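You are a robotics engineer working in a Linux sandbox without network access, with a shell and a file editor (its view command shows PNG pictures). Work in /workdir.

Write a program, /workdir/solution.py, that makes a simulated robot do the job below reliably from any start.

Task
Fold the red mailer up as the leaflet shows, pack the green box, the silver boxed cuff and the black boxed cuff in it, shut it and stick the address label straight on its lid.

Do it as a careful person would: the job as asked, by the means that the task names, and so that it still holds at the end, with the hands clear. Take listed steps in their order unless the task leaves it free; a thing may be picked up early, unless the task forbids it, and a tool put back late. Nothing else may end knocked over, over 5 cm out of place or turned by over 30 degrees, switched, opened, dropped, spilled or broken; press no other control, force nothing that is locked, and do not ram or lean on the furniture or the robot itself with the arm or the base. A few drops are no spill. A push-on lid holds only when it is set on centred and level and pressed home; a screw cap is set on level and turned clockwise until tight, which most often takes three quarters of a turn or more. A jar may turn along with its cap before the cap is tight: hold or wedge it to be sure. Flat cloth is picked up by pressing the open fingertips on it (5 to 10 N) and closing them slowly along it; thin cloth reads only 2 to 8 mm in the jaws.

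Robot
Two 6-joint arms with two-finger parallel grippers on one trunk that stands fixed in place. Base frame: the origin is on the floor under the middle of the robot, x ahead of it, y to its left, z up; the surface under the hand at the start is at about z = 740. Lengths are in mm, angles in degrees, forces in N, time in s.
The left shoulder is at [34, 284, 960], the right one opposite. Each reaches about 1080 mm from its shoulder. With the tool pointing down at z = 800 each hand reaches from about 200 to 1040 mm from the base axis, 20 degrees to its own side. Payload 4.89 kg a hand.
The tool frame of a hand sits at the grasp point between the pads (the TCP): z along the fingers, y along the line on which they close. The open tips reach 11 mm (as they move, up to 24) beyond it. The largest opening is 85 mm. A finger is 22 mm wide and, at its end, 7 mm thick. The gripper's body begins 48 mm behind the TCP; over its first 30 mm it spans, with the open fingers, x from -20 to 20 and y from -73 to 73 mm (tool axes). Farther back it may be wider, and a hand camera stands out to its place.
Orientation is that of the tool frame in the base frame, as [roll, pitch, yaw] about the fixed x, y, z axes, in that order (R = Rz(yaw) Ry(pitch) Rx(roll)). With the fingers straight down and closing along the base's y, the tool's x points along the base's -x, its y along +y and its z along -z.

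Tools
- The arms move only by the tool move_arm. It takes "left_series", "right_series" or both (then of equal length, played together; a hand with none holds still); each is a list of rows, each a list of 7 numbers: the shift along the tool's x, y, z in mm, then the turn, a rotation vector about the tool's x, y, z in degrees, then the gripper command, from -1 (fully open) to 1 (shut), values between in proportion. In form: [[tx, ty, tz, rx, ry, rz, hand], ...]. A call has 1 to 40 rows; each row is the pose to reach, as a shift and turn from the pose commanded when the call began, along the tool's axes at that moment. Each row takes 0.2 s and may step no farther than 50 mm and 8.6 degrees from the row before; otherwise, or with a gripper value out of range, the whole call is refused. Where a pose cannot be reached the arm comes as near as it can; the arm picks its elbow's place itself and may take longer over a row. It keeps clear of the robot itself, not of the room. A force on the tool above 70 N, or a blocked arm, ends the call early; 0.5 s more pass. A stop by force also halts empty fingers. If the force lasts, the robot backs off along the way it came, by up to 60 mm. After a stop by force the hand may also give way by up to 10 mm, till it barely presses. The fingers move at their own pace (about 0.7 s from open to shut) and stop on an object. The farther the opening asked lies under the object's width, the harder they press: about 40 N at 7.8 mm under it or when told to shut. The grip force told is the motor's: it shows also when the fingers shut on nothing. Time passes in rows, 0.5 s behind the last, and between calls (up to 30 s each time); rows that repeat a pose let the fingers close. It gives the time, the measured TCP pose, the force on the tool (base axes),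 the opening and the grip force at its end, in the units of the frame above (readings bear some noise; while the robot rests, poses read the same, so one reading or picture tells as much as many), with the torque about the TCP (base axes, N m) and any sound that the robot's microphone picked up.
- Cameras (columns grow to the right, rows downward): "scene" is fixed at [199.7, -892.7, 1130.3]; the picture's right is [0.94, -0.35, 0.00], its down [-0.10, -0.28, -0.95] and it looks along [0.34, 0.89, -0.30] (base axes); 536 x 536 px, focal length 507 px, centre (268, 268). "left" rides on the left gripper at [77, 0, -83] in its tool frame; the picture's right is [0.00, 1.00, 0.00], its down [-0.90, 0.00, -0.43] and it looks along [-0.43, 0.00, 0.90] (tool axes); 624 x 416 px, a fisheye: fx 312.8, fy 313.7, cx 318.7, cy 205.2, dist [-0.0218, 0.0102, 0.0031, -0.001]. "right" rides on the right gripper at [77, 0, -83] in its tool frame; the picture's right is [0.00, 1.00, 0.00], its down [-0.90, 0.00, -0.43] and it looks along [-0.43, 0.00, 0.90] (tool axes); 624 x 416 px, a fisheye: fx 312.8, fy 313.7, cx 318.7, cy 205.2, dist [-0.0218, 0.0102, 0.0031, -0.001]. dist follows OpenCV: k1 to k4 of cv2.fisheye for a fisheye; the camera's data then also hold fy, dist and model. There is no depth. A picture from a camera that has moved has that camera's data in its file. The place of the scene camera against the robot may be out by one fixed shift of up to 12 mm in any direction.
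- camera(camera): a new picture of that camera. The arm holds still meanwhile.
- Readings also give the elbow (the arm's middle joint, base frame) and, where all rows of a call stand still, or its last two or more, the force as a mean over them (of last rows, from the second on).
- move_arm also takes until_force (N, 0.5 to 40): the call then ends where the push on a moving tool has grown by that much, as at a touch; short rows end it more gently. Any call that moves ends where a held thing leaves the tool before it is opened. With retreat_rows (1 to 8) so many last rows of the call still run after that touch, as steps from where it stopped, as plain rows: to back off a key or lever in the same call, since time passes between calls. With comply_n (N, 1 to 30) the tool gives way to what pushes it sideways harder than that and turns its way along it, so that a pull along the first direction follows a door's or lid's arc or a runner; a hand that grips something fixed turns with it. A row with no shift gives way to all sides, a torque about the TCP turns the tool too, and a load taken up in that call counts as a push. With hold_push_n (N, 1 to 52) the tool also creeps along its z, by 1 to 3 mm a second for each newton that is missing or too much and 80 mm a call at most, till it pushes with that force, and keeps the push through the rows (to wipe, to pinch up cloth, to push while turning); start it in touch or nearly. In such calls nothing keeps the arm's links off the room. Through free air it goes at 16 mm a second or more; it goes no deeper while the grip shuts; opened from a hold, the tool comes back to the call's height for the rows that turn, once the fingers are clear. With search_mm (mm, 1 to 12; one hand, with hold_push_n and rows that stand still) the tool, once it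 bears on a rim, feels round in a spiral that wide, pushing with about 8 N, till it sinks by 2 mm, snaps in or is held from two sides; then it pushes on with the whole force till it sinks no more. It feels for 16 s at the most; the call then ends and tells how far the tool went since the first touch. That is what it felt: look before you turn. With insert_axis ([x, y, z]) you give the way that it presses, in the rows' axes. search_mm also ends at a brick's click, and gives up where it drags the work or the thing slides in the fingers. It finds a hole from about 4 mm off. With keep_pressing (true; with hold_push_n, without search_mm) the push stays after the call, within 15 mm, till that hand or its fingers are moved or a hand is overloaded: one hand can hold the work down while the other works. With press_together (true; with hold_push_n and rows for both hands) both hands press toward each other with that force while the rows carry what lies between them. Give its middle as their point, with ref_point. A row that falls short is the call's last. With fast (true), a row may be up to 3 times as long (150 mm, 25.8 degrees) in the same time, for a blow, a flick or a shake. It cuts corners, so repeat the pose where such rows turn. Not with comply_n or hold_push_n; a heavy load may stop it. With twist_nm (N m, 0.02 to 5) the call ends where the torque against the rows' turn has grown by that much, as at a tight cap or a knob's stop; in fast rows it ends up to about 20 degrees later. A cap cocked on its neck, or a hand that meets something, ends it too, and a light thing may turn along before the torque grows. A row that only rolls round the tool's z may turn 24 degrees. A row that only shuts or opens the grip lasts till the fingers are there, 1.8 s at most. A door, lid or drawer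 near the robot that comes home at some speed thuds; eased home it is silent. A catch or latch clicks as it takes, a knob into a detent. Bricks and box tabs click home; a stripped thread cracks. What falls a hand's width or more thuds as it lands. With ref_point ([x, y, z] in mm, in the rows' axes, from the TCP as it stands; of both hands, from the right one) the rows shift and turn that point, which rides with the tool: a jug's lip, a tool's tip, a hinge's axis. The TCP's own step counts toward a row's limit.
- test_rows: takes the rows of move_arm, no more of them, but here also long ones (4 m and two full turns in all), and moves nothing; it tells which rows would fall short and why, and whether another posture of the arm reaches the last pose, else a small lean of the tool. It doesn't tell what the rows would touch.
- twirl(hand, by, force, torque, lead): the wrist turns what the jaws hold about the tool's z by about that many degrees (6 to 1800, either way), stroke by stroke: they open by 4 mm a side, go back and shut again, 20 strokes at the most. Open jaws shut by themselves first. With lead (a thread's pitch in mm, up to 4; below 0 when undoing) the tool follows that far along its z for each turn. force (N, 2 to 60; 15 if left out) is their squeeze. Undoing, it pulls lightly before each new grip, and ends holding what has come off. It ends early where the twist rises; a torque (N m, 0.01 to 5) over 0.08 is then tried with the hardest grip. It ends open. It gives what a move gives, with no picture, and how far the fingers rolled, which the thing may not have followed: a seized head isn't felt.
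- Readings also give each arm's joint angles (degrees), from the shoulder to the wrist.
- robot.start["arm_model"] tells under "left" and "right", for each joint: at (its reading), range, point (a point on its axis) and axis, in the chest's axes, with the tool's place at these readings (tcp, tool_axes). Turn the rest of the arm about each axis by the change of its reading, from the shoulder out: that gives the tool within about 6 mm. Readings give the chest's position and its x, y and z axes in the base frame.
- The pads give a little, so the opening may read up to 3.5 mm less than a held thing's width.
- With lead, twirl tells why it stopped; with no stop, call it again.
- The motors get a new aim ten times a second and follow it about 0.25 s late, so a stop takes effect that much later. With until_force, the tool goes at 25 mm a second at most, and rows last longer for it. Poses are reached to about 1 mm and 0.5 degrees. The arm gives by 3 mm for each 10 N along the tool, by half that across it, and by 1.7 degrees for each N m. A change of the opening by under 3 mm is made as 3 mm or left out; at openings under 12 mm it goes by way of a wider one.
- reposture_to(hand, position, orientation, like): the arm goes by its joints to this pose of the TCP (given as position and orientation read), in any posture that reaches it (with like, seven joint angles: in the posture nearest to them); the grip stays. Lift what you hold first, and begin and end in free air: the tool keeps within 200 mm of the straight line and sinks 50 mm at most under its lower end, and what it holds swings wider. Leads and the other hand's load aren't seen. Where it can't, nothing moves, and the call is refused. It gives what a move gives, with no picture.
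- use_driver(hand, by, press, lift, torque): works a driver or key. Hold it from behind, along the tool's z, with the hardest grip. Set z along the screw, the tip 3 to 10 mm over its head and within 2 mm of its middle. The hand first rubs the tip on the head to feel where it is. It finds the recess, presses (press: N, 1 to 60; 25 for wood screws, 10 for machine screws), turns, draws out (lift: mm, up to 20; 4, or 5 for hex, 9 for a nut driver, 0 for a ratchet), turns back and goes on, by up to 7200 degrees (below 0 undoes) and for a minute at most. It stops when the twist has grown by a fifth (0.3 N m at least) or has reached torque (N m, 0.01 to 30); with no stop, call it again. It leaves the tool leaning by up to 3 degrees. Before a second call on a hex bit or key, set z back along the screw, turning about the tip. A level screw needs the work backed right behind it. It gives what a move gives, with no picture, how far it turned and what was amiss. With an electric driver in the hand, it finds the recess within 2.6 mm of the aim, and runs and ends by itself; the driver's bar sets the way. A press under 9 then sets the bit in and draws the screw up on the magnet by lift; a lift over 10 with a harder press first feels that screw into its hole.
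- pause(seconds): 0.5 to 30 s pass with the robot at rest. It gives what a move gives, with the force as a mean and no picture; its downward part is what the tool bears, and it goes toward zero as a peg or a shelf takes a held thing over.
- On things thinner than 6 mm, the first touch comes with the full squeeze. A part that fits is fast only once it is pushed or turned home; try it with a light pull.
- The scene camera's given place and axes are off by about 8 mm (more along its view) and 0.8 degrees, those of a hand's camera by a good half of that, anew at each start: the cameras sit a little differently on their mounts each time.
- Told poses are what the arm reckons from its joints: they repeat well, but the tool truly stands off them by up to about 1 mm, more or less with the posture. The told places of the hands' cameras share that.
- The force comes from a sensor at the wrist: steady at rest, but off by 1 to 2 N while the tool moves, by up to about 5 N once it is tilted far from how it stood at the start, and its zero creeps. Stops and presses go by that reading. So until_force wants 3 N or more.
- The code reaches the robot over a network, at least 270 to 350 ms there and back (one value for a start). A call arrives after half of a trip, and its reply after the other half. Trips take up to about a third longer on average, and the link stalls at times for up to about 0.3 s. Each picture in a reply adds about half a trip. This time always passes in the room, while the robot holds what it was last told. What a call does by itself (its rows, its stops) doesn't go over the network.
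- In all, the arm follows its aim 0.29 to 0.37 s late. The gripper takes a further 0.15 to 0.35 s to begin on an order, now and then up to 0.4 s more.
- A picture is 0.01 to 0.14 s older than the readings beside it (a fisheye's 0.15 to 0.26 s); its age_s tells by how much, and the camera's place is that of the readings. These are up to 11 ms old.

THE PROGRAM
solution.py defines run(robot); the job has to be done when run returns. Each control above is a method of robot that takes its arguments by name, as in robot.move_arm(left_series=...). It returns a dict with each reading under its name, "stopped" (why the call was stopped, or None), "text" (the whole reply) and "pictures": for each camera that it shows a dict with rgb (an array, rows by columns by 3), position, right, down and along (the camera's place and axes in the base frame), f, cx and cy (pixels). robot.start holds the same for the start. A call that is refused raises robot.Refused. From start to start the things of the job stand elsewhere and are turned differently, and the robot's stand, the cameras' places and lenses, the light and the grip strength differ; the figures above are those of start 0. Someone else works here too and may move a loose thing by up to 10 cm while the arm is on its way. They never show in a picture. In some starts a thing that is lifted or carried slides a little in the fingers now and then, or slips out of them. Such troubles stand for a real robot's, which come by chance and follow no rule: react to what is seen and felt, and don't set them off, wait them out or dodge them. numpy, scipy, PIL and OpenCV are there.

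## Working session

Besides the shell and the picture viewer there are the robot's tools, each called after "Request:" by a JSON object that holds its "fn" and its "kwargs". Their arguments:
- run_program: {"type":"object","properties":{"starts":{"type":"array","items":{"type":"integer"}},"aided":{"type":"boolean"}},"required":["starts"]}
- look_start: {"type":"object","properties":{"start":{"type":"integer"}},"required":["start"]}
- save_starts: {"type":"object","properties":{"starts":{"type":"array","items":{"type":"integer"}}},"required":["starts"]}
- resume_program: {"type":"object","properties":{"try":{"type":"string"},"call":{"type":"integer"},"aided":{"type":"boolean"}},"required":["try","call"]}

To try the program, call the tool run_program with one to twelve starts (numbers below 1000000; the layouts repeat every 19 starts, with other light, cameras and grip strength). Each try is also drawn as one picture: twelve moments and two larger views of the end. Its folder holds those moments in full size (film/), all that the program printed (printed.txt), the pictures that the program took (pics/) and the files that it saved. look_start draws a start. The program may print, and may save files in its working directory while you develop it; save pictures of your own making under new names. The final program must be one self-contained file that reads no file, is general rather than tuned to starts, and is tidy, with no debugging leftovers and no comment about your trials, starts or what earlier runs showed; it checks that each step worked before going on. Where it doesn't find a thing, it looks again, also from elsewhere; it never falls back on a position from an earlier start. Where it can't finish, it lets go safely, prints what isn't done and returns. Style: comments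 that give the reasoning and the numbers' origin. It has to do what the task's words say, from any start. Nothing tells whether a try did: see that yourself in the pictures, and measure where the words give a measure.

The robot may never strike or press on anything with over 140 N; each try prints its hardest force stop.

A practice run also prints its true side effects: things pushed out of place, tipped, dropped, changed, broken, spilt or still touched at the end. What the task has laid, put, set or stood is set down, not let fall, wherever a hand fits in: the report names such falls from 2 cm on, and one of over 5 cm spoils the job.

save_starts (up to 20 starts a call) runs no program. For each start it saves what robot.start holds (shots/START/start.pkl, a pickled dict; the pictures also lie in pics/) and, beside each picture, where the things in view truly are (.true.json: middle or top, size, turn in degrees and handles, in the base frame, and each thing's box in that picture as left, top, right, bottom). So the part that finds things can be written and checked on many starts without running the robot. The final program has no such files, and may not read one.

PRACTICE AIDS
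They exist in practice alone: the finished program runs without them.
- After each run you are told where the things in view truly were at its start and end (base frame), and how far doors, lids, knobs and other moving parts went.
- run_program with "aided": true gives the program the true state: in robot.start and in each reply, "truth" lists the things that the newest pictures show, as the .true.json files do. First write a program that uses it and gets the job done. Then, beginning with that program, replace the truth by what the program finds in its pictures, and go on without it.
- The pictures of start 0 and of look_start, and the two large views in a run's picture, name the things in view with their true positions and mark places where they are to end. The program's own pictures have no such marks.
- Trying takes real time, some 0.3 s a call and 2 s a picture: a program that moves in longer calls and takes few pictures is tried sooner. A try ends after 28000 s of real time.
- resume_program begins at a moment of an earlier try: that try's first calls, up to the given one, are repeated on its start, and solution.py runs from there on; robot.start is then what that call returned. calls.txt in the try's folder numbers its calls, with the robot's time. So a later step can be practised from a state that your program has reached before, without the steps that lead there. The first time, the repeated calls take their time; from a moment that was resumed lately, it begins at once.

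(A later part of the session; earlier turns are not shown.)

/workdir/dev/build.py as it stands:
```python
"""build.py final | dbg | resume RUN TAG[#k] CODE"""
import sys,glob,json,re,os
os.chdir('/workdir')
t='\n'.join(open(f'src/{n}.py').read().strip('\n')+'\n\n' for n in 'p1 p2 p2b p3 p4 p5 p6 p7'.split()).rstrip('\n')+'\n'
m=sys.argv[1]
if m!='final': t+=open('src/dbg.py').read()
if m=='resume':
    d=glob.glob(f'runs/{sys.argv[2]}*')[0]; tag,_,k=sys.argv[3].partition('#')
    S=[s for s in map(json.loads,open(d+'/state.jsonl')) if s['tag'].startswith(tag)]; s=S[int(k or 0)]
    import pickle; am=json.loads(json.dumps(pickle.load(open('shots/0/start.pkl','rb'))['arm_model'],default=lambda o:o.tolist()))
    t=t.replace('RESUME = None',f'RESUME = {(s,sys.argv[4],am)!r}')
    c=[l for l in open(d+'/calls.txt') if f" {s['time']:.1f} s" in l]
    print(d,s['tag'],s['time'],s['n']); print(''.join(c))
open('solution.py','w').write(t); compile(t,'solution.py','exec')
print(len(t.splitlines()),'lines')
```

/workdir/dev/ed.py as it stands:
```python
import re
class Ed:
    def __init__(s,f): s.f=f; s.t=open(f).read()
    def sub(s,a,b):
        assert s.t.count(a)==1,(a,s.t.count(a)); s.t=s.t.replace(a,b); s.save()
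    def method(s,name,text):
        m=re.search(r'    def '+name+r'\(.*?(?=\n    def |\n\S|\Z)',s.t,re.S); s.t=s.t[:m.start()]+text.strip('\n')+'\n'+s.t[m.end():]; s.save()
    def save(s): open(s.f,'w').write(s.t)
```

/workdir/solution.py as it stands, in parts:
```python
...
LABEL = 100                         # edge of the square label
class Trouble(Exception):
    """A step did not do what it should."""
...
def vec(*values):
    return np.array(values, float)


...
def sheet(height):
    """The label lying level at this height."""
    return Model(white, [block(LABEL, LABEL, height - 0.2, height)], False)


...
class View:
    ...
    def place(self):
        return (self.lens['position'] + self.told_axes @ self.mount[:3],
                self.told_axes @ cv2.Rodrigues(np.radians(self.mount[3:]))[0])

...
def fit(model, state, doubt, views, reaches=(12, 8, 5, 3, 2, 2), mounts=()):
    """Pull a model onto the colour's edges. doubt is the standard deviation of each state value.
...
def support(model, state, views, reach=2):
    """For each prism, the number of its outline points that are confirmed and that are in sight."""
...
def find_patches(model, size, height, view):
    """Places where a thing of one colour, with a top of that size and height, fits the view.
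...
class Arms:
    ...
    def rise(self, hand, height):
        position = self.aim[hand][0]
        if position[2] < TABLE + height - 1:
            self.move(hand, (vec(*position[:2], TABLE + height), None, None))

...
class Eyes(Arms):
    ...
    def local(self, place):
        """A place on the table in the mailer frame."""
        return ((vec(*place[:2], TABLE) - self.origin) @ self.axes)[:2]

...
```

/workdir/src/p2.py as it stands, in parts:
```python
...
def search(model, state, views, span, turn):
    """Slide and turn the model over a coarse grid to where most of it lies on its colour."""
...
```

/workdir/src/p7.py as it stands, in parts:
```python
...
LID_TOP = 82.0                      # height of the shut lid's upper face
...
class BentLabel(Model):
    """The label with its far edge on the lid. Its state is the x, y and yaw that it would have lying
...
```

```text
truly, at the start (base frame, mm): red mailer middle [340.0, 24.0, 741.0], turned -101.0 degrees; green box middle [358.0, 446.0, 751.0], turned -142.0 degrees; red mailer inside top [344.0, 23.0, 743.0], turned -101.0 degrees; boxed cuff middle [720.0, -99.0, 774.0], turned -102.0 degrees; boxed cuff middle [538.0, -266.0, 774.0], turned -115.0 degrees; address label middle [562.0, 357.0, 815.0], turned -81.0 degrees; red mailer lid middle [547.0, -15.0, 741.0], turned to -0.0 degrees (shut 90.0, open 0.0); red mailer right lid wing middle [523.0, -145.0, 741.0], turned to 0.0 degrees (shut 90.0, open 0.0); red mailer tuck flap middle [646.0, -34.0, 741.0], turned to -0.0 degrees (shut 90.0, open 0.0); red mailer back wall middle [445.0, 4.0, 741.0], turned to -0.0 degrees (shut 90.0, open 0.0); red mailer right back ear middle [417.0, -133.0, 741.0], turned to 0.0 degrees (shut 90.0, open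 0.0); label feeder middle [594.0, 362.0, 777.0], turned -81.0 degrees; red mailer left lid wing middle [572.0, 114.0, 741.0], turned to 0.0 degrees (shut 90.0, open 0.0); red mailer left back ear middle [469.0, 142.0, 741.0], turned to 0.0 degrees (shut 90.0, open 0.0); red mailer right outer wall middle [312.0, -126.0, 741.0], turned to -0.0 degrees (shut 90.0, open 0.0); red mailer right wall top middle [304.0, -168.0, 741.0], turned to 0.0 degrees (shut 90.0, open 0.0)
truly, at the end (base frame, mm): address label middle [504.0, -101.0, 820.0], turned -90.0 degrees; red mailer right wall top middle [504.0, -188.0, 820.0], turned to 94.3 degrees (shut 90.0, open 0.0); red mailer lid middle [504.0, -77.0, 818.0], turned to 91.5 degrees (shut 90.0, open 0.0); red mailer right lid wing middle [505.0, -180.0, 788.0], turned to 89.3 degrees (shut 90.0, open 0.0); red mailer right inner wall middle [504.0, -184.0, 781.0], turned to 85.2 degrees (shut 90.0, open 0.0); red mailer right outer wall middle [504.0, -191.0, 781.0], turned to 89.7 degrees (shut 90.0, open 0.0); red mailer back wall middle [570.0, -77.0, 781.0], turned to 90.6 degrees (shut 90.0, open 0.0); red mailer tuck flap middle [440.0, -77.0, 780.0], turned to 88.2 degrees (shut 90.0, open 0.0); red mailer front wall middle [437.0, -77.0, 781.0], turned to 89.4 degrees (shut 90.0, open 0.0); red mailer left wall top middle [504.0, 33.0, 820.0], turned to 92.8 degrees (shut 90.0, open 0.0); red mailer left lid wing middle [505.0, 25.0, 788.0], turned to 89.3 degrees (shut 90.0, open 0.0); red mailer left inner wall middle [504.0, 29.0, 781.0], turned to 86.7 degrees (shut 90.0, open 0.0); red mailer left outer wall middle [504.0, 36.0, 781.0], turned to 89.7 degrees (shut 90.0, open 0.0); label feeder middle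 [594.0, 362.0, 777.0], turned -81.0 degrees; mailer leaflet middle [898.0, 42.0, 873.0], turned -86.0 degrees
truly, parts that move: red mailer lid turns from 90 (shut) to 0 (open) degrees: -0 at the start, -60.4 to 91.5 on the way, 91.5 at the end; red mailer right lid wing turns from 90 (shut) to 0 (open) degrees: 0 at the start, -19.3 to 167.7 on the way, 89.3 at the end; red mailer tuck flap turns from 90 (shut) to 0 (open) degrees: -0 at the start, -0 to 114.7 on the way, 88.2 at the end; red mailer back wall turns from 90 (shut) to 0 (open) degrees: -0 at the start, -0 to 162.3 on the way, 90.6 at the end; red mailer right back ear turns from 90 (shut) to 0 (open) degrees: 0 at the start, -78.8 to 158.6 on the way, 89.6 at the end; red mailer left lid wing turns from 90 (shut) to 0 (open) degrees: 0 at the start, 0 to 167.5 on the way, 89.3 at the end; red mailer left back ear turns from 90 (shut) to 0 (open) degrees: 0 at the start, -78.8 to 164.6 on the way, 89.6 at the end; red mailer right outer wall turns from 90 (shut) to 0 (open) degrees: -0 at the start, -0 to 90.3 on the way, 89.7 at the end
The mailer is folded, packed, shut and labelled.
end 1213.2 calls 671

start 121: the program ran to its end; ended at 1207 s after 635 calls; force stops 0; side effects: none; picture: runs/122_start121/film.png
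truly, at the start (base frame, mm): red mailer middle [484.0, 76.0, 741.0], turned -85.0 degrees; green box middle [442.0, 461.0, 751.0], turned -111.0 degrees; red mailer inside top [488.0, 76.0, 743.0], turned -85.0 degrees; boxed cuff middle [604.0, -258.0, 774.0], turned 51.0 degrees; boxed cuff middle [756.0, -280.0, 774.0], turned 56.0 degrees; address label middle [608.0, 394.0, 815.0], turned -69.0 degrees; label feeder middle [639.0, 406.0, 777.0], turned -69.0 degrees; red mailer left back ear middle [576.0, 225.0, 741.0], turned to 0.0 degrees (shut 90.0, open 0.0); red mailer left lid wing middle [682.0, 226.0, 741.0], turned to 0.0 degrees (shut 90.0, open 0.0); red mailer left inner wall middle [463.0, 313.0, 741.0], turned to 0.0 degrees (shut 90.0, open 0.0); red mailer left wall top middle [466.0, 271.0, 741.0], turned to 0.0 degrees (shut 90.0, open 0.0); red mailer left outer wall middle [470.0, 228.0, 741.0], turned to -0.0 degrees (shut 90.0, open 0.0); red mailer right back ear middle [600.0, -54.0, 741.0], turned to 0.0 degrees (shut 90.0, open 0.0); red mailer right lid wing middle [705.0, -37.0, 741.0], turned to 0.0 degrees (shut 90.0, open 0.0); red mailer right inner wall middle [505.0, -161.0, 741.0], turned to 0.0 degrees (shut 90.0, open 0.0); red mailer right wall top middle [501.0, -119.0, 741.0], turned to 0.0 degrees (shut 90.0, open 0.0)
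truly, at the end (base frame, mm): address label middle [509.0, -100.0, 820.0], turned -90.0 degrees; red mailer right wall top middle [509.0, -186.0, 820.0], turned to 94.1 degrees (shut 90.0, open 0.0); red mailer lid middle [509.0, -76.0, 818.0], turned to 91.5 degrees (shut 90.0, open 0.0); red mailer right lid wing middle [511.0, -178.0, 788.0], turned to 89.3 degrees (shut 90.0, open 0.0); red mailer right inner wall middle [509.0, -182.0, 781.0], turned to 85.4 degrees (shut 90.0, open 0.0); red mailer right outer wall middle [509.0, -190.0, 781.0], turned to 89.7 degrees (shut 90.0, open 0.0); red mailer back wall middle [574.0, -76.0, 781.0], turned to 90.6 degrees (shut 90.0, open 0.0); red mailer tuck flap middle [445.0, -76.0, 780.0], turned to 88.2 degrees (shut 90.0, open 0.0); red mailer front wall middle [441.0, -77.0, 781.0], turned to 89.4 degrees (shut 90.0, open 0.0); red mailer left wall top middle [507.0, 34.0, 820.0], turned to 92.7 degrees (shut 90.0, open 0.0); red mailer left lid wing middle [509.0, 26.0, 788.0], turned to 89.3 degrees (shut 90.0, open 0.0); red mailer left inner wall middle [507.0, 30.0, 781.0], turned to 86.8 degrees (shut 90.0, open 0.0); red mailer left outer wall middle [507.0, 37.0, 781.0], turned to 89.7 degrees (shut 90.0, open 0.0); label feeder middle [639.0, 406.0, 777.0], turned -69.0 degrees
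truly, parts that move: red mailer left back ear turns from 90 (shut) to 0 (open) degrees: 0 at the start, -78.8 to 163.4 on the way, 89.6 at the end; red mailer left lid wing turns from 90 (shut) to 0 (open) degrees: 0 at the start, 0 to 166.3 on the way, 89.3 at the end; red mailer left inner wall turns from 90 (shut) to 0 (open) degrees: 0 at the start, 0 to 104.7 on the way, 86.8 at the end; red mailer left wall top turns from 90 (shut) to 0 (open) degrees: 0 at the start, 0 to 99 on the way, 92.7 at the end; red mailer left outer wall turns from 90 (shut) to 0 (open) degrees: -0 at the start, -0 to 90.3 on the way, 89.7 at the end; red mailer right back ear turns from 90 (shut) to 0 (open) degrees: 0 at the start, -78.8 to 159.3 on the way, 89.6 at the end; red mailer right lid wing turns from 90 (shut) to 0 (open) degrees: 0 at the start, -19.9 to 168.3 on the way, 89.3 at the end; red mailer right inner wall turns from 90 (shut) to 0 (open) degrees: 0 at the start, 0 to 111.1 on the way, 85.4 at the end
The mailer is folded, packed, shut and labelled.
end 1206.0 calls 635

start 122: the program ran to its end; ended at 1204 s after 666 calls; force stops 0; side effects: none; picture: runs/122_start122/film.png
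truly, at the start (base frame, mm): red mailer middle [398.0, 69.0, 741.0], turned -110.0 degrees; green box middle [373.0, 382.0, 751.0], turned 106.0 degrees; red mailer inside top [401.0, 67.0, 743.0], turned -110.0 degrees; boxed cuff middle [654.0, -167.0, 774.0], turned -14.0 degrees; boxed cuff middle [561.0, -337.0, 774.0], turned 150.0 degrees; address label middle [583.0, 359.0, 815.0], turned -103.0 degrees; label feeder middle [616.0, 352.0, 777.0], turned -103.0 degrees; red mailer left inner wall middle [478.0, 293.0, 741.0], turned to 0.0 degrees (shut 90.0, open 0.0); red mailer left wall top middle [464.0, 253.0, 741.0], turned to 0.0 degrees (shut 90.0, open 0.0); red mailer right lid wing middle [551.0, -127.0, 741.0], turned to 0.0 degrees (shut 90.0, open 0.0); red mailer left outer wall middle [449.0, 213.0, 741.0], turned to -0.0 degrees (shut 90.0, open 0.0); red mailer left back ear middle [544.0, 165.0, 741.0], turned to 0.0 degrees (shut 90.0, open 0.0); red mailer tuck flap middle [690.0, -37.0, 741.0], turned to -0.0 degrees (shut 90.0, open 0.0); red mailer left front ear middle [347.0, 236.0, 741.0], turned to -0.0 degrees (shut 90.0, open 0.0); red mailer lid middle [596.0, -3.0, 741.0], turned to -0.0 degrees (shut 90.0, open 0.0); red mailer left lid wing middle [640.0, 121.0, 741.0], turned to 0.0 degrees (shut 90.0, open 0.0)
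truly, at the end (base frame, mm): address label middle [504.0, -100.0, 820.0], turned -90.0 degrees; red mailer right wall top middle [505.0, -187.0, 820.0], turned to 94.0 degrees (shut 90.0, open 0.0); red mailer lid middle [505.0, -77.0, 818.0], turned to 91.5 degrees (shut 90.0, open 0.0); red mailer right lid wing middle [507.0, -179.0, 788.0], turned to 89.3 degrees (shut 90.0, open 0.0); red mailer right inner wall middle [505.0, -183.0, 781.0], turned to 85.4 degrees (shut 90.0, open 0.0); red mailer right outer wall middle [505.0, -190.0, 781.0], turned to 89.7 degrees (shut 90.0, open 0.0); red mailer back wall middle [571.0, -76.0, 781.0], turned to 90.6 degrees (shut 90.0, open 0.0); red mailer tuck flap middle [441.0, -77.0, 780.0], turned to 88.2 degrees (shut 90.0, open 0.0); red mailer front wall middle [438.0, -77.0, 781.0], turned to 89.4 degrees (shut 90.0, open 0.0); red mailer left wall top middle [504.0, 33.0, 820.0], turned to 92.6 degrees (shut 90.0, open 0.0); red mailer left lid wing middle [506.0, 26.0, 788.0], turned to 89.3 degrees (shut 90.0, open 0.0); red mailer left inner wall middle [504.0, 30.0, 781.0], turned to 86.9 degrees (shut 90.0, open 0.0); red mailer left outer wall middle [504.0, 37.0, 781.0], turned to 89.7 degrees (shut 90.0, open 0.0); label feeder middle [615.0, 352.0, 777.0], turned -103.0 degrees
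truly, parts that move: red mailer left inner wall turns from 90 (shut) to 0 (open) degrees: 0 at the start, 0 to 109.4 on the way, 86.9 at the end; red mailer left wall top turns from 90 (shut) to 0 (open) degrees: 0 at the start, 0 to 99.2 on the way, 92.6 at the end; red mailer right lid wing turns from 90 (shut) to 0 (open) degrees: 0 at the start, -18.3 to 169.5 on the way, 89.3 at the end; red mailer left outer wall turns from 90 (shut) to 0 (open) degrees: -0 at the start, -0 to 90.3 on the way, 89.7 at the end; red mailer left back ear turns from 90 (shut) to 0 (open) degrees: 0 at the start, -78.8 to 165.2 on the way, 89.6 at the end; red mailer tuck flap turns from 90 (shut) to 0 (open) degrees: -0 at the start, -0 to 116.4 on the way, 88.2 at the end; red mailer left front ear turns from 90 (shut) to 0 (open) degrees: -0 at the start, -78.9 to 164.9 on the way, 89.6 at the end; red mailer lid turns from 90 (shut) to 0 (open) degrees: -0 at the start, -60.3 to 91.5 on the way, 91.5 at the end
The mailer is folded, packed, shut and labelled.
end 1203.5 calls 666

start 123: the program ran to its end; ended at 1211 s after 704 calls; force stops 1, the hardest at 70 N; side effects: none; picture: runs/122_start123/film.png
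truly, at the start (base frame, mm): red mailer middle [384.0, -27.0, 741.0], turned -95.0 degrees; green box middle [304.0, 323.0, 751.0], turned -159.0 degrees; red mailer inside top [388.0, -28.0, 743.0], turned -95.0 degrees; boxed cuff middle [571.0, -386.0, 774.0], turned 15.0 degrees; boxed cuff middle [318.0, -380.0, 774.0], turned -151.0 degrees; address label middle [547.0, 261.0, 815.0], turned -72.0 degrees; label feeder middle [579.0, 270.0, 777.0], turned -72.0 degrees; red mailer left back ear middle [501.0, 103.0, 741.0], turned to 0.0 degrees (shut 90.0, open 0.0); red mailer left lid wing middle [606.0, 85.0, 741.0], turned to 0.0 degrees (shut 90.0, open 0.0); red mailer left wall top middle [402.0, 168.0, 741.0], turned to 0.0 degrees (shut 90.0, open 0.0); red mailer left inner wall middle [405.0, 210.0, 741.0], turned to 0.0 degrees (shut 90.0, open 0.0); red mailer left outer wall middle [398.0, 125.0, 741.0], turned to -0.0 degrees (shut 90.0, open 0.0); red mailer right lid wing middle [582.0, -178.0, 741.0], turned to 0.0 degrees (shut 90.0, open 0.0); red mailer back wall middle [490.0, -37.0, 741.0], turned to -0.0 degrees (shut 90.0, open 0.0); red mailer lid middle [593.0, -47.0, 741.0], turned to -0.0 degrees (shut 90.0, open 0.0); red mailer left front ear middle [292.0, 122.0, 741.0], turned to -0.0 degrees (shut 90.0, open 0.0)
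truly, at the end (base frame, mm): address label middle [510.0, -99.0, 820.0], turned -90.0 degrees; red mailer right wall top middle [510.0, -186.0, 820.0], turned to 92.9 degrees (shut 90.0, open 0.0); red mailer lid middle [510.0, -76.0, 818.0], turned to 91.5 degrees (shut 90.0, open 0.0); red mailer right lid wing middle [512.0, -178.0, 788.0], turned to 89.3 degrees (shut 90.0, open 0.0); red mailer right inner wall middle [510.0, -182.0, 781.0], turned to 86.5 degrees (shut 90.0, open 0.0); red mailer right outer wall middle [510.0, -189.0, 781.0], turned to 89.7 degrees (shut 90.0, open 0.0); red mailer back wall middle [575.0, -75.0, 781.0], turned to 90.6 degrees (shut 90.0, open 0.0); red mailer tuck flap middle [445.0, -77.0, 780.0], turned to 88.2 degrees (shut 90.0, open 0.0); red mailer front wall middle [442.0, -77.0, 781.0], turned to 89.4 degrees (shut 90.0, open 0.0); red mailer left wall top middle [507.0, 34.0, 820.0], turned to 92.8 degrees (shut 90.0, open 0.0); red mailer left lid wing middle [509.0, 26.0, 788.0], turned to 89.3 degrees (shut 90.0, open 0.0); red mailer left inner wall middle [507.0, 30.0, 781.0], turned to 86.7 degrees (shut 90.0, open 0.0); red mailer left outer wall middle [507.0, 38.0, 781.0], turned to 89.7 degrees (shut 90.0, open 0.0); label feeder middle [579.0, 270.0, 777.0], turned -72.0 degrees; mailer leaflet middle [894.0, -79.0, 873.0], turned -87.0 degrees
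truly, parts that move: red mailer left back ear turns from 90 (shut) to 0 (open) degrees: 0 at the start, -39.2 to 165.4 on the way, 89.6 at the end; red mailer left lid wing turns from 90 (shut) to 0 (open) degrees: 0 at the start, 0 to 169.2 on the way, 89.3 at the end; red mailer left wall top turns from 90 (shut) to 0 (open) degrees: 0 at the start, 0 to 99.1 on the way, 92.8 at the end; red mailer left inner wall turns from 90 (shut) to 0 (open) degrees: 0 at the start, 0 to 108 on the way, 86.7 at the end; red mailer left outer wall turns from 90 (shut) to 0 (open) degrees: -0 at the start, -0 to 90.3 on the way, 89.7 at the end; red mailer right lid wing turns from 90 (shut) to 0 (open) degrees: 0 at the start, -18.8 to 168.9 on the way, 89.3 at the end; red mailer back wall turns from 90 (shut) to 0 (open) degrees: -0 at the start, -0 to 161.8 on the way, 90.6 at the end; red mailer lid turns from 90 (shut) to 0 (open) degrees: -0 at the start, -59.3 to 91.5 on the way, 91.5 at the end
raise_front: stopped in row 37 (right hand): the force on the tool passed its limit at 70 N (the readings are from after the stop); the commanded pose is now the measured one
raise_front: creases out of place: {'front': 60}
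The mailer is folded, packed, shut and labelled.
end 1210.4 calls 704
```

```bash
cd /workdir; python dev/sumlog.py 122 | cut -c1-170 | grep -v "worst\|LABEL" | head -40; python - <<'E'
import glob,re,numpy as np
n=0
for d in sorted(glob.glob('runs/*_start*')):
    try: L=open(d+'/log.txt').read().splitlines()
    except: continue
    if not any(l.startswith('== survey') for l in L): continue
    n+=1; last=None
    for l in L:
        if l.startswith('=='): last=None
        if 'carry' in l: last=None
        m=re.match(r'FIND t=(\S+) (.*?) \[(.*?)\]',l)
        if m:
            p=np.array(m[3].split(),float)
            if last is not None and last[0]==m[2] and step.startswith('bring') and np.linalg.norm(p[:2]-last[1][:2])>9: print(d[5:],m[1],m[2],last[1],p)
            last=m[2],p
        if l.startswith('=='): step=l[3:]
        if 'has moved' in l or 'not where it was' in l: print(d[5:],l[:90])
print(n)
E
```

```text
# 122_start112
# 122_start113
# 122_start114
# 122_start115
# 122_start116
# 122_start117
# 122_start118
# 122_start119
# 122_start120
# 122_start121
   bring boxed cuff | FIND t=75.8 boxed cuff [ 528.3 -261.5   48. ] shine=2.08 -> boxed cuff err=[22.3  2.5] 0.0
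# 122_start122
# 122_start123
   raise_front  | !! raise_front(): stopped in row 37 (right hand): the force on the tool passed its limit at 70 N (the readings are from after the stop); the commanded
072_start14 681.0 black boxed cuff [ 540.6 -629.1    0. ] [ 572.7 -585.7    1. ]
072_start9 738.0 green box [305.2 324.9  20.8] [362.  318.5  20.5]
077_start6 66.4 boxed cuff [ 539.  -265.6   65. ] [ 495.5 -323.4   64. ]
089_start15 43.0 boxed cuff [ 688.8 -418.6   96. ] [ 651.7 -500.9   94. ]
089_start4 726.6 black boxed cuff [ 690.1 -630.4    0. ] [ 739.2 -581.5    0. ]
089_start8 64.0 boxed cuff [ 654.4 -165.7  167. ] [ 652.4 -232.6  166. ]
089_start8 68.3 boxed cuff [ 652.4 -232.6  166. ] [ 650.5 -263.9  165. ]
097_start16 722.6 silver boxed cuff [ 692.  -628.1    0. ] [ 702.4 -553.4  177. ]
097_start16 726.8 silver boxed cuff [ 702.4 -553.4  177. ] [ 704.9 -539.8  177. ]
097_start20 638.3 green box [360.2 462.4 110.2] [323.1 396.1 105.7]
097_start21 38.9 boxed cuff [ 442.9 -431.8  160. ] [ 510.8 -430.3  159. ]
107_start61 729.6 black boxed cuff [ 691.2 -629.     0. ] [ 743.5 -614.7   -2. ]
107_start65 793.1 green box [373.1 381.1 106.8] [385.6 438.2 107.9]
107_start65 797.2 green box [385.6 438.2 107.9] [388.  447.4 108.1]
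107_start75 65.3 boxed cuff [ 373.4 -321.    30. ] [ 300.  -387.3   31. ]
107_start87 701.4 silver boxed cuff [ 540.1 -630.7    2. ] [ 589.7 -571.1    3. ]
107_start87 !! peel(): the label is not where it was
107_start87 !! peel(): the label is not where it was
107_start87 !! peel(): the label is not where it was
107_start87 !! label(): the label is not where it was
107_start89 655.0 green box [405.9 414.   65.4] [343.3 407.9  63.5]
107_start91 663.2 green box [415.9 381.8 108.9] [436.  319.6 106.2]
119_start102 71.5 boxed cuff [ 604.9 -257.8   51. ] [ 556.8 -295.8   50. ]
119_start102 76.0 boxed cuff [ 556.8 -295.8   50. ] [ 545.5 -304.6   50. ]
119_start202 77.2 boxed cuff [ 719.6 -142.7   95. ] [689.7 -95.   95. ]
119_start229 700.6 green box [359.4 460.8 109.8] [410.8 449.8 112. ]
119_start251 771.7 black boxed cuff [ 688.6 -630.1    1. ] [ 637.5 -593.2   -1. ]
119_start251 776.1 black boxed cuff [ 637.5 -593.2   -1. ] [ 628.9 -586.8   -1. ]
122_start114 704.0 green box [397.6 284.8 156.8] [448.3 300.  158.1]
122_start121 75.8 boxed cuff [ 602.9 -256.5   51. ] [ 528.3 -261.5   48. ]
122_start121 80.5 boxed cuff [ 528.3 -261.5   48. ] [ 504.5 -263.1   47. ]
122_start122 751.5 silver boxed cuff [ 688.  -629.1    0. ] [ 761.4 -658.6  177. ]
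85
```

```bash
cd /workdir; python - <<'E'
import glob,json
o=[]
for d in sorted(glob.glob('runs/119_*')+glob.glob('runs/122_*')+glob.glob('runs/109_*')):
    S=[s for s in map(json.loads,open(d+'/state.jsonl')) if s['tag'].startswith('fold_tray')]
    if S: o.append(f"{d[5:]}:{S[0]['things'][1][2]:.2f}/{S[0]['things'][2][2]:.2f}")
print(' '.join(o))
E
python dev/build.py final; awk 'length>120' solution.py | wc -l; python -m pyflakes solution.py 2>&1 | head; grep -n -i "start \|trial\|run [0-9]\|debug\|TODO\|print(" solution.py | cut -c1-150
```

```text
109_start102:1.07/0.69 109_start103:1.17/0.67 109_start107:1.06/0.64 109_start108:1.06/0.68 109_start110:1.10/0.71 109_start111:1.04/0.64 119_start102:1.07/0.68 119_start107:1.08/0.63 119_start111:1.10/0.66 119_start202:1.15/0.65 119_start206:1.08/0.67 119_start229:1.03/0.70 119_start241:1.04/0.69 119_start246:1.04/0.69 119_start251:1.07/0.69 119_start253:1.20/0.70 119_start255:1.20/0.69 119_start93:1.07/0.68 122_start112:1.03/0.69 122_start113:1.00/0.70 122_start114:1.07/0.71 122_start115:0.99/0.72 122_start116:1.16/0.68 122_start117:1.12/0.68 122_start118:1.14/0.72 122_start119:1.10/0.67 122_start120:1.24/0.68 122_start121:1.06/0.70 122_start122:1.07/0.63 122_start123:1.20/0.71
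1769 lines
0
python3.13: No module named pyflakes
387:    start = np.array([values[k] for values, k, _ in unknowns])
400:        pull = prior * (start - [values[k] for values, k, _ in unknowns])
897:                print(f'{step.__name__}: {trouble}')
906:                print(f'{step.__name__}: creases out of place: {wrong}')
1395:            print(slip)
1442:            start = (*thing.place[:2], OVER_WALL, None)
1446:                start = spot(-10, side * 250, OVER_WALL)
1748:                print(f'peel: {trouble}')
1765:            print(f'Stopped: {trouble}. Not done: {", ".join(name for name, _ in steps[number:])}.')
1769:    print('The mailer is folded, packed, shut and labelled.')
```

```bash
cd /workdir; python - <<'E'
import glob,re,collections,numpy as np
A=collections.defaultdict(list); N=[]
for d in sorted(glob.glob('runs/119_*')+glob.glob('runs/122_*')):
    step=''; k=0
    for l in open(d+'/log.txt'):
        if l.startswith('=='): step=l[3:].split(' t=')[0].split()[0]
        if l.startswith('LOOK'): A[step].append(float(re.search(r'agree=([\d.]+)',l)[1]))
        if l.startswith('LABEL') and step=='lay_label': k+=1
    N.append(k)
for k,v in A.items(): print(k,len(v),min(v),np.median(v))
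print(N)
E
grep "LABEL" runs/122_start113/log.txt | cut -c1-140;  grep "LABEL" runs/119_start246/log.txt | cut -c1-140
```

```text
survey 24 0.82 0.83
fold_tray 24 0.81 0.86
raise_back 192 0.64 0.84
push_back 48 0.7 0.82
raise_front 108 0.73 0.84
fold_ears 158 0.75 0.88
straighten_walls 72 0.74 0.89
fold_side 96 0.74 0.87
latch 48 0.81 0.91
bring 221 0.72 0.87
shut 24 0.81 0.9
fold_wing 192 0.63 0.88
fold_tuck 72 0.72 0.9
shut_lid 48 0.81 0.92
lay_label 99 0.62 0.79
press_label 24 0.9 0.93
[3, 3, 3, 3, 3, 3, 3, 3, 3, 3, 3, 4, 3, 4, 3, 4, 3, 3, 3, 3, 3, 3, 3, 3]
LABEL t=1079.6 find_label [546.4 310.4   2.4] true [('address label', [548.0, 310.0, 815.0], -88.0)]
LABEL t=1081.8 find_label [546.8 310.4   2.4] true [('address label', [548.0, 310.0, 815.0], -88.0)]
LABEL t=1126.5 label_on_lid [508.9 -97.5   1.   15.8  18.1] true [('address label', [512.0, -97.0, 842.0], -88.0)]
LABEL t=1132.8 label_on_lid [504.5 -99.9   1.2  11.9  17.5] true [('address label', [507.0, -99.0, 839.0], -88.0)]
LABEL t=1138.3 label_on_lid [505.8 -99.4   0.3   6.8  23.6] true [('address label', [508.0, -99.0, 836.0], -89.0)]
LABEL t=1143.5 label_on_lid [505.9 -99.9   1.1   6.9  19.9] true [('address label', [508.0, -100.0, 836.0], -89.0)]
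LABEL t=1244.1 label_on_lid [ 505.7 -100.8    1.1    1.    -2. ] true [('address label', [507.0, -100.0, 820.0], -89.0)]
LABEL t=1050.4 find_label [547.1 311.3   2.6] true [('address label', [548.0, 311.0, 815.0], -87.0)]
LABEL t=1052.4 find_label [547.1 311.6   2.6] true [('address label', [548.0, 311.0, 815.0], -87.0)]
LABEL t=1095.9 label_on_lid [ 507.6 -102.4    2.3   16.1   19.8] true [('address label', [510.0, -103.0, 843.0], -87.0)]
LABEL t=1101.7 label_on_lid [ 502.7 -102.6    3.    12.    19.4] true [('address label', [505.0, -103.0, 840.0], -87.0)]
LABEL t=1106.9 label_on_lid [ 502.4 -102.8    2.8    7.1   24.6] true [('address label', [504.0, -103.0, 837.0], -87.0)]
LABEL t=1200.2 label_on_lid [ 501.6 -103.1    3.1   -1.2   -2.3] true [('address label', [502.0, -103.0, 820.0], -87.0)]
```

```bash
cd /workdir; python - <<'E'
import sys; sys.path.insert(0,'dev')
from ed import Ed
e=Ed('src/p7.py')
e.method('label_on_lid','''
    def label_on_lid(self, rear, front):
        """The label's state as the right hand sees it from over the lid, with about these slopes."""
        model = BentLabel()
        for height in (215, 260, 305):
            self.rise('right', height)
            view = self.view('right')
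            for _, x, y, yaw in find_patches(sheet(LID_TOP), (LABEL, LABEL), LID_TOP, view):
                if np.hypot(*self.local((x, y))) < 90:
                    yaw = self.place[2] + (yaw - self.place[2] + 45) % 90 - 45
                    state = fit(model, (x, y, yaw, rear, front), vec(10, 10, 4, 8, 8), [view])
                    confirmed, sight = support(model, state, [view], 3)
                    if confirmed.sum() > 0.5 * sight.sum():
                        return state
        raise Trouble('the label is not seen on the lid')
''')
E
python dev/build.py final; grep -n -A3 "not seen on the lid" solution.py; python - <<'E'
import ast,re
t=open('/workdir/solution.py').read(); tree=ast.parse(t)
names=[n.name for n in ast.walk(tree) if isinstance(n,(ast.FunctionDef,ast.ClassDef))]+[x.id for n in tree.body if isinstance(n,ast.Assign) for tg in n.targets for x in ast.walk(tg) if isinstance(x,ast.Name)]
print('unused:',[n for n in set(names) if len(re.findall(r'\b'+n+r'\b',t))<2])
print('triple blank:',len(re.findall(r'\n\n\n\n',t)),'double blank in class:',[t[:m.start()].count('\n') for m in re.finditer(r'\n\n\n    ',t)])
E
```

```text
1772 lines
1682:        raise Trouble('the label is not seen on the lid')
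1683-
1684-    def dab(self, x, y, **options):
1685-        """Press the label down at this point of it. Its glue takes after a second at 10 N."""
unused: ['run']
triple blank: 0 double blank in class: []
```

```bash
cd /workdir; cp solution.py final_123.py; rm -rf src_bak_123; cp -r src src_bak_123; md5sum solution.py
```

```text
f9710de9cc8cb77a4dfe55fb0c2460e6  solution.py
```

Request:
{"fn": "run_program", "kwargs": {"starts": [124,125,126,127,128,129,130,131,132,133,134,135]}}

```text
start 124: the program ran to its end; ended at 1178 s after 670 calls; force stops 1, the hardest at 70 N; side effects: none; picture: runs/123_start124/film.png
truly, at the start (base frame, mm): red mailer middle [361.0, 38.0, 741.0], turned -86.0 degrees; green box middle [432.0, 396.0, 751.0], turned 25.0 degrees; red mailer inside top [365.0, 38.0, 743.0], turned -86.0 degrees; boxed cuff middle [677.0, -226.0, 774.0], turned -75.0 degrees; boxed cuff middle [404.0, -318.0, 774.0], turned -76.0 degrees; address label middle [588.0, 347.0, 815.0], turned -97.0 degrees; label feeder middle [621.0, 343.0, 777.0], turned -97.0 degrees; red mailer left lid wing middle [561.0, 185.0, 741.0], turned to 0.0 degrees (shut 90.0, open 0.0); red mailer left back ear middle [454.0, 185.0, 741.0], turned to 0.0 degrees (shut 90.0, open 0.0); red mailer right back ear middle [476.0, -94.0, 741.0], turned to 0.0 degrees (shut 90.0, open 0.0); red mailer right inner wall middle [379.0, -200.0, 741.0], turned to 0.0 degrees (shut 90.0, open 0.0); red mailer right lid wing middle [581.0, -78.0, 741.0], turned to 0.0 degrees (shut 90.0, open 0.0); red mailer right wall top middle [375.0, -158.0, 741.0], turned to 0.0 degrees (shut 90.0, open 0.0); red mailer left wall top middle [346.0, 233.0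, 741.0], turned to 0.0 degrees (shut 90.0, open 0.0); red mailer left outer wall middle [349.0, 190.0, 741.0], turned to -0.0 degrees (shut 90.0, open 0.0); red mailer right outer wall middle [372.0, -115.0, 741.0], turned to -0.0 degrees (shut 90.0, open 0.0)
truly, at the end (base frame, mm): red mailer middle [503.0, -76.0, 741.0], turned -89.0 degrees; address label middle [503.0, -100.0, 820.0], turned -89.0 degrees; red mailer right wall top middle [504.0, -186.0, 820.0], turned to 92.9 degrees (shut 90.0, open 0.0); red mailer lid middle [504.0, -76.0, 818.0], turned to 91.5 degrees (shut 90.0, open 0.0); red mailer right lid wing middle [506.0, -179.0, 788.0], turned to 89.3 degrees (shut 90.0, open 0.0); red mailer right inner wall middle [504.0, -183.0, 781.0], turned to 86.6 degrees (shut 90.0, open 0.0); red mailer right outer wall middle [504.0, -190.0, 781.0], turned to 89.7 degrees (shut 90.0, open 0.0); red mailer back wall middle [569.0, -76.0, 781.0], turned to 90.6 degrees (shut 90.0, open 0.0); red mailer front wall middle [436.0, -77.0, 781.0], turned to 89.4 degrees (shut 90.0, open 0.0); red mailer left wall top middle [502.0, 34.0, 820.0], turned to 92.6 degrees (shut 90.0, open 0.0); red mailer left lid wing middle [503.0, 25.0, 788.0], turned to 90.6 degrees (shut 90.0, open 0.0); red mailer left inner wall middle [502.0, 30.0, 781.0], turned to 86.8 degrees (shut 90.0, open 0.0); red mailer left outer wall middle [502.0, 37.0, 781.0], turned to 89.7 degrees (shut 90.0, open 0.0); label feeder middle [621.0, 343.0, 777.0], turned -97.0 degrees; mailer leaflet middle [895.0, 25.0, 873.0], turned -88.0 degrees
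truly, parts that move: red mailer left lid wing turns from 90 (shut) to 0 (open) degrees: 0 at the start, 0 to 168.1 on the way, 90.6 at the end; red mailer left back ear turns from 90 (shut) to 0 (open) degrees: 0 at the start, -78.8 to 166.2 on the way, 89.6 at the end; red mailer right back ear turns from 90 (shut) to 0 (open) degrees: 0 at the start, -78.8 to 159.7 on the way, 89.6 at the end; red mailer right inner wall turns from 90 (shut) to 0 (open) degrees: 0 at the start, 0 to 110.8 on the way, 86.6 at the end; red mailer right lid wing turns from 90 (shut) to 0 (open) degrees: 0 at the start, -19.9 to 167.2 on the way, 89.3 at the end; red mailer right wall top turns from 90 (shut) to 0 (open) degrees: 0 at the start, 0 to 94.7 on the way, 92.9 at the end; red mailer left wall top turns from 90 (shut) to 0 (open) degrees: 0 at the start, 0 to 98.9 on the way, 92.6 at the end; red mailer left outer wall turns from 90 (shut) to 0 (open) degrees: -0 at the start, -0 to 90.3 on the way, 89.7 at the end
fold_side: stopped in row 7 (left hand): the force on the tool passed its limit at 70 N (the readings are from after the stop); the commanded pose is now the measured one
The mailer is folded, packed, shut and labelled.

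start 125: the program ran to its end; ended at 1139 s after 634 calls; force stops 0; side effects: none; picture: runs/123_start125/film.png
truly, at the start (base frame, mm): red mailer middle [437.0, -4.0, 741.0], turned -101.0 degrees; green box middle [396.0, 329.0, 751.0], turned 152.0 degrees; red mailer inside top [441.0, -5.0, 743.0], turned -101.0 degrees; boxed cuff middle [597.0, -295.0, 774.0], turned 2.0 degrees; boxed cuff middle [716.0, -249.0, 774.0], turned 167.0 degrees; address label middle [692.0, 261.0, 815.0], turned -74.0 degrees; label feeder middle [723.0, 270.0, 777.0], turned -74.0 degrees; red mailer right lid wing middle [619.0, -174.0, 741.0], turned to 0.0 degrees (shut 90.0, open 0.0); red mailer left inner wall middle [482.0, 230.0, 741.0], turned to 0.0 degrees (shut 90.0, open 0.0); red mailer right back ear middle [513.0, -162.0, 741.0], turned to 0.0 degrees (shut 90.0, open 0.0); red mailer left wall top middle [474.0, 188.0, 741.0], turned to 0.0 degrees (shut 90.0, open 0.0); red mailer left back ear middle [567.0, 113.0, 741.0], turned to 0.0 degrees (shut 90.0, open 0.0); red mailer left outer wall middle [466.0, 146.0, 741.0], turned to -0.0 degrees (shut 90.0, open 0.0); red mailer right inner wall middle [392.0, -238.0, 741.0], turned to 0.0 degrees (shut 90.0, open 0.0); red mailer left lid wing middle [669.0, 85.0, 741.0], turned to 0.0 degrees (shut 90.0, open 0.0); red mailer right wall top middle [400.0, -197.0, 741.0], turned to 0.0 degrees (shut 90.0, open 0.0)
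truly, at the end (base frame, mm): address label middle [506.0, -100.0, 820.0], turned -91.0 degrees; red mailer right wall top middle [507.0, -187.0, 820.0], turned to 94.6 degrees (shut 90.0, open 0.0); red mailer lid middle [509.0, -77.0, 818.0], turned to 91.5 degrees (shut 90.0, open 0.0); red mailer right lid wing middle [508.0, -178.0, 788.0], turned to 92.1 degrees (shut 90.0, open 0.0); red mailer right inner wall middle [507.0, -183.0, 781.0], turned to 84.9 degrees (shut 90.0, open 0.0); red mailer right outer wall middle [507.0, -191.0, 781.0], turned to 89.7 degrees (shut 90.0, open 0.0); red mailer back wall middle [574.0, -78.0, 781.0], turned to 90.6 degrees (shut 90.0, open 0.0); red mailer tuck flap middle [445.0, -76.0, 780.0], turned to 88.2 degrees (shut 90.0, open 0.0); red mailer front wall middle [441.0, -76.0, 781.0], turned to 89.4 degrees (shut 90.0, open 0.0); red mailer left wall top middle [510.0, 33.0, 820.0], turned to 92.8 degrees (shut 90.0, open 0.0); red mailer left lid wing middle [511.0, 25.0, 788.0], turned to 89.3 degrees (shut 90.0, open 0.0); red mailer left inner wall middle [510.0, 29.0, 781.0], turned to 86.7 degrees (shut 90.0, open 0.0); red mailer left outer wall middle [510.0, 36.0, 781.0], turned to 89.7 degrees (shut 90.0, open 0.0); label feeder middle [723.0, 270.0, 777.0], turned -74.0 degrees; mailer leaflet middle [940.0, -35.0, 873.0], turned -85.0 degrees
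truly, parts that move: red mailer right lid wing turns from 90 (shut) to 0 (open) degrees: 0 at the start, -19.7 to 170.8 on the way, 92.1 at the end; red mailer left inner wall turns from 90 (shut) to 0 (open) degrees: 0 at the start, 0 to 108.5 on the way, 86.7 at the end; red mailer right back ear turns from 90 (shut) to 0 (open) degrees: 0 at the start, -78.8 to 159.6 on the way, 89.6 at the end; red mailer left wall top turns from 90 (shut) to 0 (open) degrees: 0 at the start, 0 to 99.1 on the way, 92.8 at the end; red mailer left back ear turns from 90 (shut) to 0 (open) degrees: 0 at the start, -40.5 to 163.4 on the way, 89.6 at the end; red mailer left outer wall turns from 90 (shut) to 0 (open) degrees: -0 at the start, -0 to 90.3 on the way, 89.7 at the end; red mailer right inner wall turns from 90 (shut) to 0 (open) degrees: 0 at the start, 0 to 110.9 on the way, 84.9 at the end; red mailer left lid wing turns from 90 (shut) to 0 (open) degrees: 0 at the start, 0 to 169.1 on the way, 89.3 at the end
The mailer is folded, packed, shut and labelled.

start 126: the program ran to its end; ended at 1189 s after 635 calls; force stops 0; side effects: none; picture: runs/123_start126/film.png
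truly, at the start (base frame, mm): red mailer middle [475.0, 83.0, 741.0], turned -69.0 degrees; green box middle [483.0, 493.0, 751.0], turned -173.0 degrees; red mailer inside top [478.0, 84.0, 743.0], turned -69.0 degrees; boxed cuff middle [719.0, -143.0, 774.0], turned -84.0 degrees; boxed cuff middle [551.0, -240.0, 774.0], turned 25.0 degrees; address label middle [689.0, 390.0, 815.0], turned -84.0 degrees; label feeder middle [721.0, 394.0, 777.0], turned -84.0 degrees; red mailer right inner wall middle [562.0, -139.0, 741.0], turned to 0.0 degrees (shut 90.0, open 0.0); red mailer left lid wing middle [622.0, 283.0, 741.0], turned to 0.0 degrees (shut 90.0, open 0.0); red mailer right wall top middle [546.0, -100.0, 741.0], turned to 0.0 degrees (shut 90.0, open 0.0); red mailer left back ear middle [521.0, 251.0, 741.0], turned to 0.0 degrees (shut 90.0, open 0.0); red mailer right outer wall middle [531.0, -60.0, 741.0], turned to -0.0 degrees (shut 90.0, open 0.0); red mailer right front ear middle [429.0, -86.0, 741.0], turned to -0.0 degrees (shut 90.0, open 0.0); red mailer left inner wall middle [387.0, 304.0, 741.0], turned to 0.0 degrees (shut 90.0, open 0.0); red mailer left wall top middle [403.0, 265.0, 741.0], turned to 0.0 degrees (shut 90.0, open 0.0); red mailer right back ear middle [624.0, -9.0, 741.0], turned to 0.0 degrees (shut 90.0, open 0.0)
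truly, at the end (base frame, mm): address label middle [509.0, -101.0, 820.0], turned -91.0 degrees; red mailer right wall top middle [509.0, -187.0, 820.0], turned to 94.0 degrees (shut 90.0, open 0.0); red mailer lid middle [511.0, -76.0, 818.0], turned to 91.5 degrees (shut 90.0, open 0.0); red mailer right lid wing middle [511.0, -179.0, 788.0], turned to 89.3 degrees (shut 90.0, open 0.0); red mailer right inner wall middle [509.0, -183.0, 781.0], turned to 85.5 degrees (shut 90.0, open 0.0); red mailer right outer wall middle [509.0, -190.0, 781.0], turned to 89.7 degrees (shut 90.0, open 0.0); red mailer back wall middle [576.0, -77.0, 781.0], turned to 90.6 degrees (shut 90.0, open 0.0); red mailer tuck flap middle [446.0, -76.0, 780.0], turned to 88.2 degrees (shut 90.0, open 0.0); red mailer front wall middle [443.0, -76.0, 781.0], turned to 89.4 degrees (shut 90.0, open 0.0); red mailer left wall top middle [511.0, 34.0, 820.0], turned to 92.8 degrees (shut 90.0, open 0.0); red mailer left lid wing middle [512.0, 26.0, 788.0], turned to 89.3 degrees (shut 90.0, open 0.0); red mailer left inner wall middle [511.0, 30.0, 781.0], turned to 86.7 degrees (shut 90.0, open 0.0); red mailer left outer wall middle [511.0, 37.0, 781.0], turned to 89.7 degrees (shut 90.0, open 0.0); label feeder middle [722.0, 393.0, 777.0], turned -84.0 degrees
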